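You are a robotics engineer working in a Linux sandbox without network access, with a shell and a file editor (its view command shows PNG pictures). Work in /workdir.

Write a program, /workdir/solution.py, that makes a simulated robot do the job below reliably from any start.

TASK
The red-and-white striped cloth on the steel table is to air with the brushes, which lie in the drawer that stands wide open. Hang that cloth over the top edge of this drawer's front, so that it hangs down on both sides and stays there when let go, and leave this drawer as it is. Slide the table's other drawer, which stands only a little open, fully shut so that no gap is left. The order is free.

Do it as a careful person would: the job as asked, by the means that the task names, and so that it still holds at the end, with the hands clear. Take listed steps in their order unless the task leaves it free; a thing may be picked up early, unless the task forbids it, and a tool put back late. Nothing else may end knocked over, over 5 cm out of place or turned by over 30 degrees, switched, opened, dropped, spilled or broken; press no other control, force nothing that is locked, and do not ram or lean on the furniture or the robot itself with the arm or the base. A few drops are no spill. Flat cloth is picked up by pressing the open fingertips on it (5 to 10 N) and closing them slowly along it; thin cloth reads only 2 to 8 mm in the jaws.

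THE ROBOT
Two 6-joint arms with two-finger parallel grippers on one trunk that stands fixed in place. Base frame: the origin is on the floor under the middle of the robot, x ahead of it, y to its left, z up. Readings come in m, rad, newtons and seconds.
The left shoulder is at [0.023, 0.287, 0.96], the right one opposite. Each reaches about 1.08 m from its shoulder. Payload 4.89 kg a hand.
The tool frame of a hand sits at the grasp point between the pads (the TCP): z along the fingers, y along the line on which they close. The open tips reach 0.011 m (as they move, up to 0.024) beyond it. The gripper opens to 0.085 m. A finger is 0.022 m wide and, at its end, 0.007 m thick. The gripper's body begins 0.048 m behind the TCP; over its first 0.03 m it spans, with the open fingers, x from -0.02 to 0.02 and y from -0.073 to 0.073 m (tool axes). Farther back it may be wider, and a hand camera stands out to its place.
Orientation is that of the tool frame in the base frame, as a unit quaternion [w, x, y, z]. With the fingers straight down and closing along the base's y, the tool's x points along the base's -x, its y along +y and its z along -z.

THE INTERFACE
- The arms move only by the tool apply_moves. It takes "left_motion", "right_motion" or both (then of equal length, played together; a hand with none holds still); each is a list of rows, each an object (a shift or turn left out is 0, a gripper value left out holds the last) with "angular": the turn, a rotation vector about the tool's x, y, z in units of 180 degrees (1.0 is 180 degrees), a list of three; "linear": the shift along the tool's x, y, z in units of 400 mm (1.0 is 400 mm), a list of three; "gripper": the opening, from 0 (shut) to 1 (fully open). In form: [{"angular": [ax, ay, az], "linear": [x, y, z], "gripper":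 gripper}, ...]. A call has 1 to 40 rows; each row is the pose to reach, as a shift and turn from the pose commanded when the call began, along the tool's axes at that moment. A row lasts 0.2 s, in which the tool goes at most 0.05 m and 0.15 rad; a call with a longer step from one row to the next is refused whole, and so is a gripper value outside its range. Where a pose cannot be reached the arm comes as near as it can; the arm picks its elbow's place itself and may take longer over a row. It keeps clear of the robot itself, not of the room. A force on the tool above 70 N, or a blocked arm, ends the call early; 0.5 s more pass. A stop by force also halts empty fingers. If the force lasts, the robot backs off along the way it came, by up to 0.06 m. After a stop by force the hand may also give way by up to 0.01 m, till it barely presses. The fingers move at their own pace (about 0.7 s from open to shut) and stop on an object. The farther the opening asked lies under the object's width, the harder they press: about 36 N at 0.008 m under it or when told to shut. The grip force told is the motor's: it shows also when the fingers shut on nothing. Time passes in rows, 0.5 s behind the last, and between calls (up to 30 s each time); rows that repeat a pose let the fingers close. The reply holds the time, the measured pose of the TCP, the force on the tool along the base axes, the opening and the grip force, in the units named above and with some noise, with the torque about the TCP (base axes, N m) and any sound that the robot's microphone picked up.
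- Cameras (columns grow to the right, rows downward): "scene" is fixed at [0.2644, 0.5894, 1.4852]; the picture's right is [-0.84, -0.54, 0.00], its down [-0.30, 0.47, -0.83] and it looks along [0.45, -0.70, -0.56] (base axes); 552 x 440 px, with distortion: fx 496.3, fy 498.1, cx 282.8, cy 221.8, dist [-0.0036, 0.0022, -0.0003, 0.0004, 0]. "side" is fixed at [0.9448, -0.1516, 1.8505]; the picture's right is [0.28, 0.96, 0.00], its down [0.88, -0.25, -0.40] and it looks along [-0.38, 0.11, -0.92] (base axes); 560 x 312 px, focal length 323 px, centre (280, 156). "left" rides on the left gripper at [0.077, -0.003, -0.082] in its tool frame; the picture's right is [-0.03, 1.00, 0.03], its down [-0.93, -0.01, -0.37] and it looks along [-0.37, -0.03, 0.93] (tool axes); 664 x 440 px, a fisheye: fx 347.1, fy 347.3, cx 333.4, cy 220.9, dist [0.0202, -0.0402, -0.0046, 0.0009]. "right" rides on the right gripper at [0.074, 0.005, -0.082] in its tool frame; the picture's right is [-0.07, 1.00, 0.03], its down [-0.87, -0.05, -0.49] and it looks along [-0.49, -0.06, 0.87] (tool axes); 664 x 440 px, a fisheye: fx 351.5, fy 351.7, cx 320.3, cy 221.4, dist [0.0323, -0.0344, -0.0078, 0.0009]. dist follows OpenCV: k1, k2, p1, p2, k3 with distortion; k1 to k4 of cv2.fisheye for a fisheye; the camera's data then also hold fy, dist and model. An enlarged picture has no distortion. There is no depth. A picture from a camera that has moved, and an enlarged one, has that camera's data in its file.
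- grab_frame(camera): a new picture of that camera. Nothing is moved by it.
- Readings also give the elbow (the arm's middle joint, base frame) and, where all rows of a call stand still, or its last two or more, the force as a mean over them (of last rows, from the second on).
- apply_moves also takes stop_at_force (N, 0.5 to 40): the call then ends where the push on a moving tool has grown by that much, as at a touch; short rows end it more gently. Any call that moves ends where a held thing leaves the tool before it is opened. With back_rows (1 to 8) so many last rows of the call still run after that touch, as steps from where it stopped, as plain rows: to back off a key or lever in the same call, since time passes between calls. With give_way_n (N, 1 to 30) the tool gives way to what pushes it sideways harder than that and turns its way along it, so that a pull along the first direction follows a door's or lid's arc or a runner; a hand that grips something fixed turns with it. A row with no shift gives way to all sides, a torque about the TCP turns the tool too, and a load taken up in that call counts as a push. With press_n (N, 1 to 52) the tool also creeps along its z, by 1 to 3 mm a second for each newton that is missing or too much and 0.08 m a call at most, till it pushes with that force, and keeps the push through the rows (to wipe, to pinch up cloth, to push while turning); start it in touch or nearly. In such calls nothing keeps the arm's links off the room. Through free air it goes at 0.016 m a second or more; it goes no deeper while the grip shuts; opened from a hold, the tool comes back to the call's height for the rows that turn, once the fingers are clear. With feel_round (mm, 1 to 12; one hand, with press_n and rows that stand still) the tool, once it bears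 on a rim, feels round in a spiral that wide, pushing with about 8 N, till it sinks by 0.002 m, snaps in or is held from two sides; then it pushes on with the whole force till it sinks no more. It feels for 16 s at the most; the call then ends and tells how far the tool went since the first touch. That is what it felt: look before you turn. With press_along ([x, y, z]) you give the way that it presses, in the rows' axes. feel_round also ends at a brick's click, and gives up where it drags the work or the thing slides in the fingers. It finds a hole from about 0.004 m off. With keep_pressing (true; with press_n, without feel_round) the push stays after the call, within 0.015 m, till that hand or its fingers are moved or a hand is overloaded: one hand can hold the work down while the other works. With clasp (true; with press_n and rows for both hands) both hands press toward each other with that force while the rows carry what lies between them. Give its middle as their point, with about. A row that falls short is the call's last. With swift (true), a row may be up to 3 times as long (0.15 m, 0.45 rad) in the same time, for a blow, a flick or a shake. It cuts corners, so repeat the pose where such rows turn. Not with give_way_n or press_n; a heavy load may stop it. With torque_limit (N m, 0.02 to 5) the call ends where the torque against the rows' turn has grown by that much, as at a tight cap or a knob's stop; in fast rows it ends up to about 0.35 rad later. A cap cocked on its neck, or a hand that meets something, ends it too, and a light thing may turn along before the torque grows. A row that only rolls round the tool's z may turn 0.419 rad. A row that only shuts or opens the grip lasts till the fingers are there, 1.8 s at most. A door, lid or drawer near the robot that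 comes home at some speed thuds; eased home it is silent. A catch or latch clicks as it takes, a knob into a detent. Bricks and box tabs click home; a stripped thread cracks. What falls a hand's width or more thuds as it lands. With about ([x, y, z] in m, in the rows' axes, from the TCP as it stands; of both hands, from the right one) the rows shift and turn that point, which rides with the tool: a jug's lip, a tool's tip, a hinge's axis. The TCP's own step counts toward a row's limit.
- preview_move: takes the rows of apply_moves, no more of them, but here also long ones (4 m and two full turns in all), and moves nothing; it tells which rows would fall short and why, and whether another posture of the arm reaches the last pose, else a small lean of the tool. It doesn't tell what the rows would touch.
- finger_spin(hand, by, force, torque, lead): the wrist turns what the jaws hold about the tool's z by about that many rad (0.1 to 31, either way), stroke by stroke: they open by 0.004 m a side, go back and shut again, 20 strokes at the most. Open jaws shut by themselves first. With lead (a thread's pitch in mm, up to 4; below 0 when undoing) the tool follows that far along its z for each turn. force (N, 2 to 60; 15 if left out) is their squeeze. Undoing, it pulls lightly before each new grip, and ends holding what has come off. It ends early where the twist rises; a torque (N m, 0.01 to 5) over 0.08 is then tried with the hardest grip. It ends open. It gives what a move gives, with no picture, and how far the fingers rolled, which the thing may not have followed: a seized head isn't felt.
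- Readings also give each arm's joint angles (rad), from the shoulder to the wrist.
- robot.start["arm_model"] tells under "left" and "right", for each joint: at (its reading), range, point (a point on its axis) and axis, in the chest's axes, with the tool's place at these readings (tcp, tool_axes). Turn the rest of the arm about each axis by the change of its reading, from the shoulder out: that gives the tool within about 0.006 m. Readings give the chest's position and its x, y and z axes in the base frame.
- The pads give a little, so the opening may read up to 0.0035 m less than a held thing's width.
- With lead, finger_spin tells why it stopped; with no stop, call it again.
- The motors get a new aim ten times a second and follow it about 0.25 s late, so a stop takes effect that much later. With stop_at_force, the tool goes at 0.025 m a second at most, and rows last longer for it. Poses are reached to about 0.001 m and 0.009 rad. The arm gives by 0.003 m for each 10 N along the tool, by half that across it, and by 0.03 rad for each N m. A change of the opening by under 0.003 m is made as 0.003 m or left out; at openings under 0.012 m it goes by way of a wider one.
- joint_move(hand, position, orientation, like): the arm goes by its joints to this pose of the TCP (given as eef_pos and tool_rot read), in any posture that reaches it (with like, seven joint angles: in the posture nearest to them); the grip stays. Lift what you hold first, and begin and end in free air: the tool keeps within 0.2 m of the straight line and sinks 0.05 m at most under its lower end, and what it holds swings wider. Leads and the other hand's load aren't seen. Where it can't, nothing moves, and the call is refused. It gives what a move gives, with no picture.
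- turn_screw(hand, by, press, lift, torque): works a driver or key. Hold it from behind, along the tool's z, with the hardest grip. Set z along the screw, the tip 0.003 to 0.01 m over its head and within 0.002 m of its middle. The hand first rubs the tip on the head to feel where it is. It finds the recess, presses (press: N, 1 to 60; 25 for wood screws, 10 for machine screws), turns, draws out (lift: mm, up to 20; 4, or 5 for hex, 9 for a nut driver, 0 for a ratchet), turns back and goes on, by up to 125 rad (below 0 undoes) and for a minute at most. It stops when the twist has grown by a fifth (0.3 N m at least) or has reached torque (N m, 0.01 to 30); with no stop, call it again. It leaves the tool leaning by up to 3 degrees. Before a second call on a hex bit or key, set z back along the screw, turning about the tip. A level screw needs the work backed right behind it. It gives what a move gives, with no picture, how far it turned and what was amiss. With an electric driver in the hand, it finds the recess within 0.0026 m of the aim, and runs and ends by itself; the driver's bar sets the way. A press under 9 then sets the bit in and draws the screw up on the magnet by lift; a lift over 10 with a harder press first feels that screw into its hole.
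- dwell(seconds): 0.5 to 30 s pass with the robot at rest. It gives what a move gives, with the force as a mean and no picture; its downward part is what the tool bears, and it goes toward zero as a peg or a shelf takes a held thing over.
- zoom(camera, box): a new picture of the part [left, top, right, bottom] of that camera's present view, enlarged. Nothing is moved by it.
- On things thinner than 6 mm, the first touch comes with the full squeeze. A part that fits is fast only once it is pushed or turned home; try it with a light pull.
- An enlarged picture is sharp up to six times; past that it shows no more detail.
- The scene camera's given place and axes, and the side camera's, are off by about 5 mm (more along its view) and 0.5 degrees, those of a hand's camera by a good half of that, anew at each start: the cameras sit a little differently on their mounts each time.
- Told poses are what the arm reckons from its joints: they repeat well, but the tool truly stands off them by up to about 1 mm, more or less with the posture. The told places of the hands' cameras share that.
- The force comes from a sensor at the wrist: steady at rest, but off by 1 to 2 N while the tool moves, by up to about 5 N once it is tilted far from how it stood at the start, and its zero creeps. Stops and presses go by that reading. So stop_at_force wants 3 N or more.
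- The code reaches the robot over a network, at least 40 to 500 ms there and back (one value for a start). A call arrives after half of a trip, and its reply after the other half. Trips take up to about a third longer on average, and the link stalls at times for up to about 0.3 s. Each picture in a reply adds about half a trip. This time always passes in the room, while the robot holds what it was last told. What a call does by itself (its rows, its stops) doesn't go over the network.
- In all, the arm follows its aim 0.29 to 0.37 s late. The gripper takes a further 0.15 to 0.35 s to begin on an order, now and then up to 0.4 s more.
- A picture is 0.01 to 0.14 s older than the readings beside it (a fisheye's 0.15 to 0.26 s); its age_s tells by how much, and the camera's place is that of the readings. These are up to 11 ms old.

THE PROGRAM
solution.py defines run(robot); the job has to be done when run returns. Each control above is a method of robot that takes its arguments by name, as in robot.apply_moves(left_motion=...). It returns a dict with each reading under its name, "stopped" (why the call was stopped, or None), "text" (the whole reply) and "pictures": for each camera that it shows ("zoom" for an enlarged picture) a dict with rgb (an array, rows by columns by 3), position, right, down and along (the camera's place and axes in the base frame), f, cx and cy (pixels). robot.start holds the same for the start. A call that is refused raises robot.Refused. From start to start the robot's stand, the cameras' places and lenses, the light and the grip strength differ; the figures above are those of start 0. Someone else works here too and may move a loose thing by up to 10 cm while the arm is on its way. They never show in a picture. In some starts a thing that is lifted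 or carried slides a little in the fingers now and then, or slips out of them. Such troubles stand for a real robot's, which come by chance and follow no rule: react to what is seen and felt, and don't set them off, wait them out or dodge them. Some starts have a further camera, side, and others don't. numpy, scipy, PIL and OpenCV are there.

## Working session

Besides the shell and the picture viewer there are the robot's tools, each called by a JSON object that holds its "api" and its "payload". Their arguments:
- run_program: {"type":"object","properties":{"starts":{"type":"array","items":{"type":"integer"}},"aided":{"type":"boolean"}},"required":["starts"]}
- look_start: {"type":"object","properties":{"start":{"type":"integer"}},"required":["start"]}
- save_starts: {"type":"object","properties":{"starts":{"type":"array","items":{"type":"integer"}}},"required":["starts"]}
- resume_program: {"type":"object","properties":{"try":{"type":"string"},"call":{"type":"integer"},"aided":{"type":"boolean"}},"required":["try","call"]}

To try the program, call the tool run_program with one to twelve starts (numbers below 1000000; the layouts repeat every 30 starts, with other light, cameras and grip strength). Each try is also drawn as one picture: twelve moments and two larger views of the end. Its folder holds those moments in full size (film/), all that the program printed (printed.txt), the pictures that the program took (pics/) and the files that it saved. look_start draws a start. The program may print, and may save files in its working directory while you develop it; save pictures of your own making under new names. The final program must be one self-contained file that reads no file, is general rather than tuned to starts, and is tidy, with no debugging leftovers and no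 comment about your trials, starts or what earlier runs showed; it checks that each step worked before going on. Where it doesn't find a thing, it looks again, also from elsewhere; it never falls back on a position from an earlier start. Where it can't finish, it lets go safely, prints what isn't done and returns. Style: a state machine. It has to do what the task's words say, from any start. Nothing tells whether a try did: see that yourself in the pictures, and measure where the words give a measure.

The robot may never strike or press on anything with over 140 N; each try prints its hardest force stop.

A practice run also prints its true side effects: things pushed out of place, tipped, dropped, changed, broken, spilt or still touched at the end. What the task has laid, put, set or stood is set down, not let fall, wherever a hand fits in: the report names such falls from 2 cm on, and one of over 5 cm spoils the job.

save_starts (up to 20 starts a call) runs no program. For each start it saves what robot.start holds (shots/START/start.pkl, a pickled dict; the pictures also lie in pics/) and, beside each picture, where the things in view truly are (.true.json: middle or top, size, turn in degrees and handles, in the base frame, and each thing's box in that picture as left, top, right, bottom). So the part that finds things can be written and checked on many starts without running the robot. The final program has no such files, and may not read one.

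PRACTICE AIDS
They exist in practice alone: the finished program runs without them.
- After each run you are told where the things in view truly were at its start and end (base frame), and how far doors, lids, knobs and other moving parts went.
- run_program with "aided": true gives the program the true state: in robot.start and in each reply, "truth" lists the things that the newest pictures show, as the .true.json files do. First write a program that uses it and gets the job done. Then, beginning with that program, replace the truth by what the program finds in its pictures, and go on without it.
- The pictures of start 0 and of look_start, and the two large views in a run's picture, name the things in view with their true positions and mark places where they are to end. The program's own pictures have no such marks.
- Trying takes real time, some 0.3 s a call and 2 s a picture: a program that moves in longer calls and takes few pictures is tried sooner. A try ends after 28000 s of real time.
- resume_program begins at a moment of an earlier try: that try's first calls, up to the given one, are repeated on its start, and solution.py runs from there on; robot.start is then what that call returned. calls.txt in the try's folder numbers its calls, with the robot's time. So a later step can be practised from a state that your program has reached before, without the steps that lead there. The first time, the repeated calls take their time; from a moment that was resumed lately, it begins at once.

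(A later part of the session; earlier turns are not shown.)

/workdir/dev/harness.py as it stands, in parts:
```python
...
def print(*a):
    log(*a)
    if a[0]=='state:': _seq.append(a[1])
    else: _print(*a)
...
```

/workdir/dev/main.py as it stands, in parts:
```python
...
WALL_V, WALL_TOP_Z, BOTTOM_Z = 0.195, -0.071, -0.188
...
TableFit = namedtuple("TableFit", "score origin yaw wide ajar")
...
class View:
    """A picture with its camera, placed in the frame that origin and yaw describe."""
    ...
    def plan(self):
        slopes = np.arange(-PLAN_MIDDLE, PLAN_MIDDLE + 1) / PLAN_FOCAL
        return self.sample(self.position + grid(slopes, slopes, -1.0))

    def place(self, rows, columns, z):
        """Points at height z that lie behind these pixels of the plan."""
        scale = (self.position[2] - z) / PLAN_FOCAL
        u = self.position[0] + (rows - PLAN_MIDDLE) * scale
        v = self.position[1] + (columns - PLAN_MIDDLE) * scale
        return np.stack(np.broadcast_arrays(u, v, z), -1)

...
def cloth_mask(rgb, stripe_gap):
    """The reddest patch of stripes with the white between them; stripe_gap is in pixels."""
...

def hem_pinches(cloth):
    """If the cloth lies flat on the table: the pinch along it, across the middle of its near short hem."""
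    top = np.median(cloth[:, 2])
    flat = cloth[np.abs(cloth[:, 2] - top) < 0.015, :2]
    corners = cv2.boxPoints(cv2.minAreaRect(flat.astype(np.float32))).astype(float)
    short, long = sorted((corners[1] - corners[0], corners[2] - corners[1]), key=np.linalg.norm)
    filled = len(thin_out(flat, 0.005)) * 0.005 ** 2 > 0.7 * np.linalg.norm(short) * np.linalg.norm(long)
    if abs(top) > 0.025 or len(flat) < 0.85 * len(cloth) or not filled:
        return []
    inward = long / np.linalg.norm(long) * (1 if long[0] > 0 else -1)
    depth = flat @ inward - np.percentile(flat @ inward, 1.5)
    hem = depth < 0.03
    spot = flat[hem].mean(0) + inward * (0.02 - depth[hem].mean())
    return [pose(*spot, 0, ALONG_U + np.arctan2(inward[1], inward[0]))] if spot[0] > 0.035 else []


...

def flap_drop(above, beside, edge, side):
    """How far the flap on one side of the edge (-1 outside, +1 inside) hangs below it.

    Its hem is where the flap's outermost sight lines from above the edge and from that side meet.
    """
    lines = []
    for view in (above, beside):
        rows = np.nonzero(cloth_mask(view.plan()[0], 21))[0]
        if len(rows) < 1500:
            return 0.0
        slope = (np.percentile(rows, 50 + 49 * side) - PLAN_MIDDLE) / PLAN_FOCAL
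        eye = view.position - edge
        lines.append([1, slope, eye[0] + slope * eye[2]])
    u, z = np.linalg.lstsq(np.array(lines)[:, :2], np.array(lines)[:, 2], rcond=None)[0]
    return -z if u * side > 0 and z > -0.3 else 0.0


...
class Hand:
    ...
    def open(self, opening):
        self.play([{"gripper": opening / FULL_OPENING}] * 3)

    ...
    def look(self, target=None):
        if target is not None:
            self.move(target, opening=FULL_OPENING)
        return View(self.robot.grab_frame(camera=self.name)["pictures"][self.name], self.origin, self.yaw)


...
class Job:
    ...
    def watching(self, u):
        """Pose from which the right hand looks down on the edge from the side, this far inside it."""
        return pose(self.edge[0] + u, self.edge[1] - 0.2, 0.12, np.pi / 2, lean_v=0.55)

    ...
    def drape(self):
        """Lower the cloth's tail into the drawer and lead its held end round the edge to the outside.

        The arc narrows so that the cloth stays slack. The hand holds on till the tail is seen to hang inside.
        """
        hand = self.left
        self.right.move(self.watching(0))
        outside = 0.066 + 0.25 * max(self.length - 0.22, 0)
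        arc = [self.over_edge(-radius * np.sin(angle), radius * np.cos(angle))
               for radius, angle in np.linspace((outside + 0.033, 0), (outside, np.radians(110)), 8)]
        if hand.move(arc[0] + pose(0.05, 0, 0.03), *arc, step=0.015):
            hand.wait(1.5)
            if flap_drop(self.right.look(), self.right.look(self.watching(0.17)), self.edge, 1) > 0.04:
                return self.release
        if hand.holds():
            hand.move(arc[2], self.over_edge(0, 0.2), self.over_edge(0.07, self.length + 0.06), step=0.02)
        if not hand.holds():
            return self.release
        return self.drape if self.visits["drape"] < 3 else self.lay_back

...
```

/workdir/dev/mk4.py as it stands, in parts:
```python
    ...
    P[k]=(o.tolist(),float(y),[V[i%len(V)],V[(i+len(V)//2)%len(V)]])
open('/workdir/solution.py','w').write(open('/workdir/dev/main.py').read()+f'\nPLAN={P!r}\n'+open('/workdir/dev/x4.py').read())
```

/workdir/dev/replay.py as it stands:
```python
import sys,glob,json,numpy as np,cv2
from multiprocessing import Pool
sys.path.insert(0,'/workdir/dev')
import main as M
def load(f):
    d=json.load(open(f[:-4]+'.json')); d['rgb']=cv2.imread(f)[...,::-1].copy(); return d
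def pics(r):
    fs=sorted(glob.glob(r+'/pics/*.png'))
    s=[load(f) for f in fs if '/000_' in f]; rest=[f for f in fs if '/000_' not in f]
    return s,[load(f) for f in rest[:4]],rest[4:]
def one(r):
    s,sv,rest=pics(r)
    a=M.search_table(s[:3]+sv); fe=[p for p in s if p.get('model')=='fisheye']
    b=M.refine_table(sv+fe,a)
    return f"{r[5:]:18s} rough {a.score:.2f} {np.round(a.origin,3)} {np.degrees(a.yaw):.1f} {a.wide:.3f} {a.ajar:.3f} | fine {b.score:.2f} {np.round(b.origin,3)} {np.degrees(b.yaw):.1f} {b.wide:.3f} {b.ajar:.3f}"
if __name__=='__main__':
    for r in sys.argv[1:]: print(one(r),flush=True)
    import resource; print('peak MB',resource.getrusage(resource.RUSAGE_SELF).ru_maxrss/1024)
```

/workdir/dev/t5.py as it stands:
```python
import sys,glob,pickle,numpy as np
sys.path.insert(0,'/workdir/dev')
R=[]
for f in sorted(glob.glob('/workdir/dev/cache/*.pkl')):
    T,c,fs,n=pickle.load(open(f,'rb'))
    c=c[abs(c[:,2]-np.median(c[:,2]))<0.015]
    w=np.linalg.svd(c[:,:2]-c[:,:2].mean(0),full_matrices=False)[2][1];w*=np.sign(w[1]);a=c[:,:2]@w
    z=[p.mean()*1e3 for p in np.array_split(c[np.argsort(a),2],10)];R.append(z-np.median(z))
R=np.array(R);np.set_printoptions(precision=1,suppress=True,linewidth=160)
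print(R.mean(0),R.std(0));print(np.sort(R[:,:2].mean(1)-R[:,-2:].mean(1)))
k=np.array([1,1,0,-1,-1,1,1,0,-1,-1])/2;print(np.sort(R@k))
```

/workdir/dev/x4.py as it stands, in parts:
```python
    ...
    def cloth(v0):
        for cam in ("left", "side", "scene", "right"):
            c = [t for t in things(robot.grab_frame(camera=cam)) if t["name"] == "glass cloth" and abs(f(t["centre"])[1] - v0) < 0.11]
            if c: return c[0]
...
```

```bash
cd /workdir && cat >> dev/t5.py <<'EOF'
print()
for k in ([1,1,1,0,0],[0,1,1,0,0],[0,0,1,0,0],[0,1,1,1,0],[1,1,1,1,1],[0,0,1,1,0]):
    k=np.array(k+[-x for x in k[::-1]])/sum(k);x=R@k;print(k[:5],'%.2f %.2f ratio %.1f min %.2f'%(x.mean(),x.std(),x.mean()/x.std(),x.min()))
X=[]
for f in sorted(glob.glob('/workdir/dev/cache/*.pkl')):
    T,c,fs,n=pickle.load(open(f,'rb'));c=c[abs(c[:,2]-np.median(c[:,2]))<0.015]
    w=np.linalg.svd(c[:,:2]-c[:,:2].mean(0),full_matrices=False)[2][1];w*=np.sign(w[1]);a=(c[:,:2]-c[:,:2].mean(0))@w
    X.append([1e3*(c[abs(a+0.027)<h,2].mean()-c[abs(a-0.027)<h,2].mean()) for h in(0.01,0.015,0.02,0.025)])
X=np.array(X);print(X.mean(0),X.mean(0)/X.std(0),X.min(0))
EOF
python dev/t5.py | tail -7
```

```text
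[0.3 0.3 0.3 0.  0. ] 1.48 0.71 ratio 2.1 min -0.20
[0.  0.5 0.5 0.  0. ] 1.10 0.63 ratio 1.7 min -0.42
[0. 0. 1. 0. 0.] 1.20 0.65 ratio 1.8 min -0.42
[0.  0.3 0.3 0.3 0. ] 0.96 0.55 ratio 1.7 min -0.48
[0.2 0.2 0.2 0.2 0.2] 0.99 0.51 ratio 1.9 min -0.22
[0.  0.  0.5 0.5 0. ] 0.94 0.55 ratio 1.7 min -0.52
[1.1 1.  0.8 0.8] [1.8 1.8 1.7 1.6] [-0.5 -0.5 -0.4 -0.4]
```

```bash
cd /workdir && cat > dev/t6.py <<'EOF'
import sys,glob,pickle,numpy as np
sys.path.insert(0,'/workdir/dev')
import main as M
from replay import load
out=[]
for f in sorted(glob.glob('/workdir/dev/cache/*.pkl')):
    T,c,fs,n=pickle.load(open(f,'rb'));T=M.TableFit(*T)
    R=[x for x in fs[n:] if 'right' in x][1::2]
    eu=0.029-T.wide
    for x in R:
        v=M.View(load(x),T.origin,T.yaw);P=v.place(*np.nonzero(M.cloth_mask(v.plan()[0],21)),M.FRONT_TOP_Z)
        ins=P[P[:,0]>eu]
        out.append('%s:%d/%.3f'%(f.split('start')[-1][:-4],len(P)//100,np.percentile(abs(ins[:,1]),98) if len(ins) else 0))
print(' '.join(out))
EOF
python dev/t6.py
```

```text
100:105/0.115 101:152/0.200 102:92/0.113 103:107/0.121 104:109/0.134 105:177/0.206 106:112/0.138 107:119/0.210 108:124/0.209 109:122/0.203 110:126/0.211 111:97/0.162 112:114/0.140 113:135/0.201 114:129/0.207 115:117/0.145 116:111/0.143 117:130/0.197 118:108/0.040 118:194/0.197 119:117/0.125 120:113/0.121 121:16/0.000 121:107/0.123 122:100/0.130 123:103/0.207 125:137/0.206 2000:207/0.201 2001:158/0.208 2002:121/0.133 2003:113/0.112 2004:100/0.142 2005:116/0.136 2006:143/0.207 2007:185/0.209 2008:110/0.134 2009:110/0.134 2010:174/0.202 2011:125/0.197 2012:104/0.137 2013:163/0.209 2014:143/0.202 2015:151/0.208 2016:160/0.121 2017:122/0.114 2018:312/0.283 2019:142/0.204 2020:63/0.204 2021:143/0.167 2022:66/0.126
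```

```bash
cd /workdir && python - <<'EOF'
p='dev/main.py'
s=open(p).read()
def rep(a,b,n=1):
    global s
    assert s.count(a)==n,(a,s.count(a))
    s=s.replace(a,b)
rep('''def hem_pinches(cloth):
    """If the cloth lies flat on the table: the pinch along it, across the middle of its near short hem."""
    top = np.median(cloth[:, 2])
    flat = cloth[np.abs(cloth[:, 2] - top) < 0.015, :2]
''','''def hem_pinches(cloth):
    """If the cloth lies flat on the table: the pinch along it, across its near short hem.

    It is set toward the fold, where the jaws take both layers: to the left if that side bulges, else to the right.
    """
    top = np.median(cloth[:, 2])
    flat, heights = np.hsplit(cloth[np.abs(cloth[:, 2] - top) < 0.015], [2])
''')
rep('''    depth = flat @ inward - np.percentile(flat @ inward, 1.5)
''','''    leftward = np.array([-inward[1], inward[0]])
    right, _, left = map(np.mean, np.array_split(heights[np.argsort(flat @ leftward)], 3))
    to_fold = leftward if left > right + 0.0006 else -leftward
    depth = flat @ inward - np.percentile(flat @ inward, 1.5)
''')
rep('inward * (0.02 - depth[hem].mean())\n','inward * (0.02 - depth[hem].mean()) + to_fold * 0.026\n')
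rep('''def flap_drop(''','''def over_side_wall(above, edge):
    """Whether the cloth, seen from above the edge, reaches out over a side of the drawer."""
    u, v, _ = above.place(*np.nonzero(cloth_mask(above.plan()[0], 21)), edge[2]).T
    return np.sum((u > edge[0]) & (np.abs(v) > WALL_V + 0.035)) > 200


def flap_drop(''')
rep('''            if flap_drop(self.right.look(), self.right.look(self.watching(0.17)), self.edge, 1) > 0.04:
''','''            above = self.right.look()
            if over_side_wall(above, self.edge):
                self.edge[1] /= 3  # nearer to the middle of the front
            elif flap_drop(above, self.right.look(self.watching(0.17)), self.edge, 1) > 0.04:
''')
open(p,'w').write(s)
EOF
cat > dev/t7.py <<'EOF'
import sys,glob,pickle,numpy as np
sys.path.insert(0,'/workdir/dev')
import main as M, main_v4 as O
from replay import load
d=[];w=[]
for f in sorted(glob.glob('/workdir/dev/cache/*.pkl')):
    T,c,fs,n=pickle.load(open(f,'rb'));T=M.TableFit(*T)
    d.append((M.hem_pinches(c)[0]-O.hem_pinches(c)[0])[1])
    for x in [x for x in fs[n:] if 'right' in x][1::2]:
        if M.over_side_wall(M.View(load(x),T.origin,T.yaw),np.array([0.029-T.wide,0,M.FRONT_TOP_Z])): w.append(x)
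print(min(d),max(d),w)
EOF
python dev/t7.py; awk 'length>120' dev/main.py | wc -l; sed 's/to_fold \* 0.026/to_fold * -0.015/; s/inward \* (0.02 - depth/inward * (0.035 - depth/' dev/main.py > /tmp/m.py; cat /tmp/m.py dev/harness.py > solution.py
```

```text
-0.02587747109031624 0.025842693186383606 ['runs/027_start2018/pics/049_right.png']
0
```

{"api": "run_program", "payload": {"starts": [1003,1008,1013,1028,1039,2018], "aided": true}}

```text
start 1003: the program ran to its end; ended at 114 s after 47 calls; force stops 0; side effects: none; picture: runs/030_start1003/film.png
truly, at the start (base frame, m): towel drawer middle [0.819, -0.369, 0.755], slid to 0.1 (shut 0.0, open 0.336); glass cloth middle [0.953, 0.126, 0.903], its own corners [[0.831, 0.211, 0.903], [0.831, 0.204, 0.904], [1.088, 0.162, 0.904], [1.09, 0.165, 0.903]], 56% lying open
truly, at the end (base frame, m): towel drawer middle [0.918, -0.375, 0.755], slid to -0.0 (shut 0.0, open 0.336); glass cloth middle [0.492, 0.062, 0.806], its own corners [[0.452, 0.128, 0.768], [0.444, 0.101, 0.721], [0.523, 0.146, 0.769], [0.525, 0.047, 0.729]], 23% lying open; brush drawer middle [0.648, 0.144, 0.755], slid to 0.3055 (shut 0.0, open 0.336); scrubbing brush middle [0.62, 0.21, 0.755], turned -94.0 degrees; bottle brush middle [0.775, 0.135, 0.745], turned -94.0 degrees; tea towel middle [0.928, -0.398, 0.903], its own corners [[0.768, -0.231, 0.903], [0.763, -0.537, 0.903], [1.071, -0.552, 0.903], [1.075, -0.247, 0.903]], 100% lying open
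truly, parts that move: towel drawer slides from 0 (shut) to 336 (open) mm: 100 at the start, -0 to 100 on the way, -0 at the end; brush drawer slides from 0 (shut) to 336 (open) mm: 305.5 at the start, 305.5 to 305.5 on the way, 305.5 at the end
done
.. FAP op5.2 lift L0.230 drape i90 release check_hang o78 i92 withdraw

start 1008: the program ran to its end; ended at 101 s after 47 calls; force stops 0; side effects: none; picture: runs/030_start1008/film.png
truly, at the start (base frame, m): towel drawer middle [0.831, -0.278, 0.757], slid to 0.1 (shut 0.0, open 0.336); glass cloth middle [0.898, 0.23, 0.906], its own corners [[0.766, 0.298, 0.905], [0.767, 0.291, 0.907], [1.027, 0.284, 0.907], [1.028, 0.287, 0.905]], 56% lying open; brush drawer middle [0.568, 0.206, 0.757], slid to 0.33 (shut 0.0, open 0.336); scrubbing brush middle [0.527, 0.265, 0.757], turned -66.0 degrees
truly, at the end (base frame, m): towel drawer middle [0.93, -0.272, 0.757], slid to 0.0 (shut 0.0, open 0.336); glass cloth middle [0.424, 0.107, 0.803], its own corners [[0.366, 0.154, 0.739], [0.366, 0.135, 0.725], [0.447, 0.194, 0.773], [0.447, 0.159, 0.747]], 21% lying open; brush drawer middle [0.568, 0.206, 0.757], slid to 0.33 (shut 0.0, open 0.336); scrubbing brush middle [0.527, 0.265, 0.757], turned -66.0 degrees; bottle brush middle [0.696, 0.218, 0.747], turned -88.0 degrees; tea towel middle [0.943, -0.293, 0.905], its own corners [[0.762, -0.149, 0.905], [0.798, -0.452, 0.905], [1.105, -0.426, 0.905], [1.069, -0.123, 0.905]], 100% lying open
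truly, parts that move: towel drawer slides from 0 (shut) to 336 (open) mm: 100 at the start, -0 to 100 on the way, 0 at the end; brush drawer slides from 0 (shut) to 336 (open) mm: 330 at the start, 330 to 330 on the way, 330 at the end
done
.. FAP op4.8 lift L0.194 drape i62 release check_hang o89 i82 withdraw

start 1013: the program ran to its end; ended at 108 s after 47 calls; force stops 0; side effects: none; picture: runs/030_start1013/film.png
truly, at the start (base frame, m): towel drawer middle [0.821, -0.329, 0.755], slid to 0.1 (shut 0.0, open 0.336); glass cloth middle [0.912, 0.175, 0.903], its own corners [[0.783, 0.249, 0.903], [0.783, 0.243, 0.904], [1.043, 0.223, 0.904], [1.044, 0.226, 0.903]], 56% lying open; tea towel middle [0.933, -0.349, 0.903], its own corners [[0.758, -0.197, 0.903], [0.781, -0.501, 0.903], [1.088, -0.49, 0.903], [1.066, -0.186, 0.903]], 100% lying open; brush drawer middle [0.581, 0.166, 0.755], slid to 0.33 (shut 0.0, open 0.336)
truly, at the end (base frame, m): towel drawer middle [0.921, -0.327, 0.755], slid to 0.0 (shut 0.0, open 0.336); glass cloth middle [0.441, 0.06, 0.809], its own corners [[0.415, 0.169, 0.817], [0.374, 0.098, 0.718], [0.478, 0.126, 0.776], [0.473, 0.012, 0.716]], 25% lying open; brush drawer middle [0.581, 0.166, 0.755], slid to 0.33 (shut 0.0, open 0.336); bottle brush middle [0.703, 0.167, 0.745], turned -83.0 degrees; scrubbing brush middle [0.554, 0.235, 0.755], turned -62.0 degrees; tea towel middle [0.933, -0.349, 0.903], its own corners [[0.758, -0.197, 0.903], [0.781, -0.501, 0.903], [1.088, -0.49, 0.903], [1.066, -0.186, 0.903]], 100% lying open
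truly, parts that move: towel drawer slides from 0 (shut) to 336 (open) mm: 100 at the start, -0 to 100 on the way, 0 at the end; brush drawer slides from 0 (shut) to 336 (open) mm: 330 at the start, 330 to 330 on the way, 330 at the end
done
.. FAP op5.6 lift L0.266 drape i42 release check_hang o101 i70 withdraw

start 1028: the program ran to its end; ended at 101 s after 46 calls; force stops 0; side effects: none; picture: runs/030_start1028/film.png
truly, at the start (base frame, m): towel drawer middle [0.838, -0.23, 0.745], slid to 0.1 (shut 0.0, open 0.336); glass cloth middle [0.884, 0.281, 0.894], its own corners [[0.749, 0.343, 0.893], [0.751, 0.337, 0.895], [1.011, 0.34, 0.895], [1.012, 0.343, 0.893]], 56% lying open; brush drawer middle [0.556, 0.243, 0.745], slid to 0.33 (shut 0.0, open 0.336); scrubbing brush middle [0.509, 0.296, 0.745], turned -67.0 degrees; tea towel middle [0.951, -0.239, 0.893], its own corners [[0.764, -0.103, 0.893], [0.813, -0.405, 0.893], [1.119, -0.366, 0.893], [1.07, -0.065, 0.893]], 100% lying open; bottle brush middle [0.675, 0.254, 0.736], turned -93.0 degrees
truly, at the end (base frame, m): towel drawer middle [0.938, -0.219, 0.745], slid to 0.0 (shut 0.0, open 0.336); glass cloth middle [0.417, 0.152, 0.794], its own corners [[0.366, 0.185, 0.735], [0.351, 0.171, 0.724], [0.43, 0.239, 0.76], [0.435, 0.224, 0.737]], 22% lying open; brush drawer middle [0.556, 0.243, 0.745], slid to 0.33 (shut 0.0, open 0.336); bottle brush middle [0.675, 0.254, 0.736], turned -93.0 degrees; scrubbing brush middle [0.509, 0.296, 0.745], turned -67.0 degrees; tea towel middle [0.951, -0.239, 0.893], its own corners [[0.764, -0.103, 0.893], [0.813, -0.405, 0.893], [1.119, -0.366, 0.893], [1.07, -0.065, 0.893]], 100% lying open
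truly, parts that move: towel drawer slides from 0 (shut) to 336 (open) mm: 100 at the start, -0 to 100 on the way, 0 at the end; brush drawer slides from 0 (shut) to 336 (open) mm: 330 at the start, 330 to 330 on the way, 330 at the end
done
.. FAP op5.3 lift L0.202 drape i126 release check_hang o88 i86 withdraw

start 1039: the program ran to its end; ended at 113 s after 47 calls; force stops 0; side effects: none; picture: runs/030_start1039/film.png
truly, at the start (base frame, m): towel drawer middle [0.852, -0.246, 0.748], slid to 0.1 (shut 0.0, open 0.336); glass cloth middle [0.919, 0.262, 0.896], its own corners [[0.786, 0.33, 0.896], [0.787, 0.323, 0.897], [1.047, 0.316, 0.897], [1.049, 0.319, 0.896]], 56% lying open; brush drawer middle [0.589, 0.238, 0.748], slid to 0.33 (shut 0.0, open 0.336); scrubbing brush middle [0.542, 0.291, 0.748], turned -43.0 degrees; bottle brush middle [0.708, 0.247, 0.738], turned -86.0 degrees; glass cloth middle [0.913, 0.492, 0.896], its own corners [[0.773, 0.541, 0.896], [0.774, 0.535, 0.897], [1.033, 0.564, 0.897], [1.034, 0.567, 0.896]], 56% lying open
truly, at the end (base frame, m): towel drawer middle [0.951, -0.239, 0.748], slid to -0.0 (shut 0.0, open 0.336); glass cloth middle [0.449, 0.146, 0.794], its own corners [[0.39, 0.187, 0.751], [0.386, 0.177, 0.732], [0.473, 0.239, 0.749], [0.469, 0.192, 0.717]], 24% lying open; brush drawer middle [0.589, 0.238, 0.748], slid to 0.33 (shut 0.0, open 0.336); scrubbing brush middle [0.542, 0.291, 0.748], turned -43.0 degrees; bottle brush middle [0.708, 0.247, 0.738], turned -86.0 degrees; tea towel middle [0.964, -0.26, 0.895], its own corners [[0.783, -0.117, 0.896], [0.819, -0.42, 0.896], [1.126, -0.394, 0.896], [1.09, -0.091, 0.896]], 100% lying open
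truly, parts that move: towel drawer slides from 0 (shut) to 336 (open) mm: 100 at the start, -0 to 100 on the way, -0 at the end; brush drawer slides from 0 (shut) to 336 (open) mm: 330 at the start, 330 to 330 on the way, 330 at the end
done
.. [thud] FAP op8.1 lift L0.214 drape i87 release check_hang o74 i97 withdraw

start 2018: the program ran to its end; ended at 112 s after 47 calls; force stops 0; side effects: none; picture: runs/030_start2018/film.png
truly, at the start (base frame, m): towel drawer middle [0.838, -0.23, 0.758], slid to 0.1 (shut 0.0, open 0.336); glass cloth middle [0.884, 0.281, 0.906], its own corners [[0.749, 0.343, 0.906], [0.751, 0.337, 0.907], [1.011, 0.34, 0.907], [1.012, 0.343, 0.906]], 56% lying open; brush drawer middle [0.556, 0.243, 0.758], slid to 0.33 (shut 0.0, open 0.336); scrubbing brush middle [0.509, 0.296, 0.758], turned -67.0 degrees; bottle brush middle [0.675, 0.254, 0.748], turned -93.0 degrees; tea towel middle [0.951, -0.239, 0.905], its own corners [[0.764, -0.103, 0.906], [0.813, -0.405, 0.906], [1.119, -0.366, 0.906], [1.07, -0.065, 0.906]], 100% lying open
truly, at the end (base frame, m): towel drawer middle [0.938, -0.219, 0.758], slid to -0.0 (shut 0.0, open 0.336); glass cloth middle [0.42, 0.142, 0.805], its own corners [[0.364, 0.183, 0.762], [0.361, 0.162, 0.737], [0.43, 0.241, 0.769], [0.439, 0.188, 0.727]], 23% lying open; brush drawer middle [0.556, 0.243, 0.758], slid to 0.33 (shut 0.0, open 0.336); scrubbing brush middle [0.509, 0.296, 0.758], turned -67.0 degrees; bottle brush middle [0.675, 0.254, 0.748], turned -93.0 degrees; tea towel middle [0.951, -0.239, 0.905], its own corners [[0.764, -0.103, 0.906], [0.813, -0.405, 0.906], [1.119, -0.366, 0.906], [1.07, -0.065, 0.906]], 100% lying open
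truly, parts that move: towel drawer slides from 0 (shut) to 336 (open) mm: 100 at the start, -0 to 100 on the way, -0 at the end; brush drawer slides from 0 (shut) to 336 (open) mm: 330 at the start, 330 to 330 on the way, 330 at the end
done
.. FAP op7.6 lift L0.218 drape i85 release check_hang o80 i97 withdraw
```

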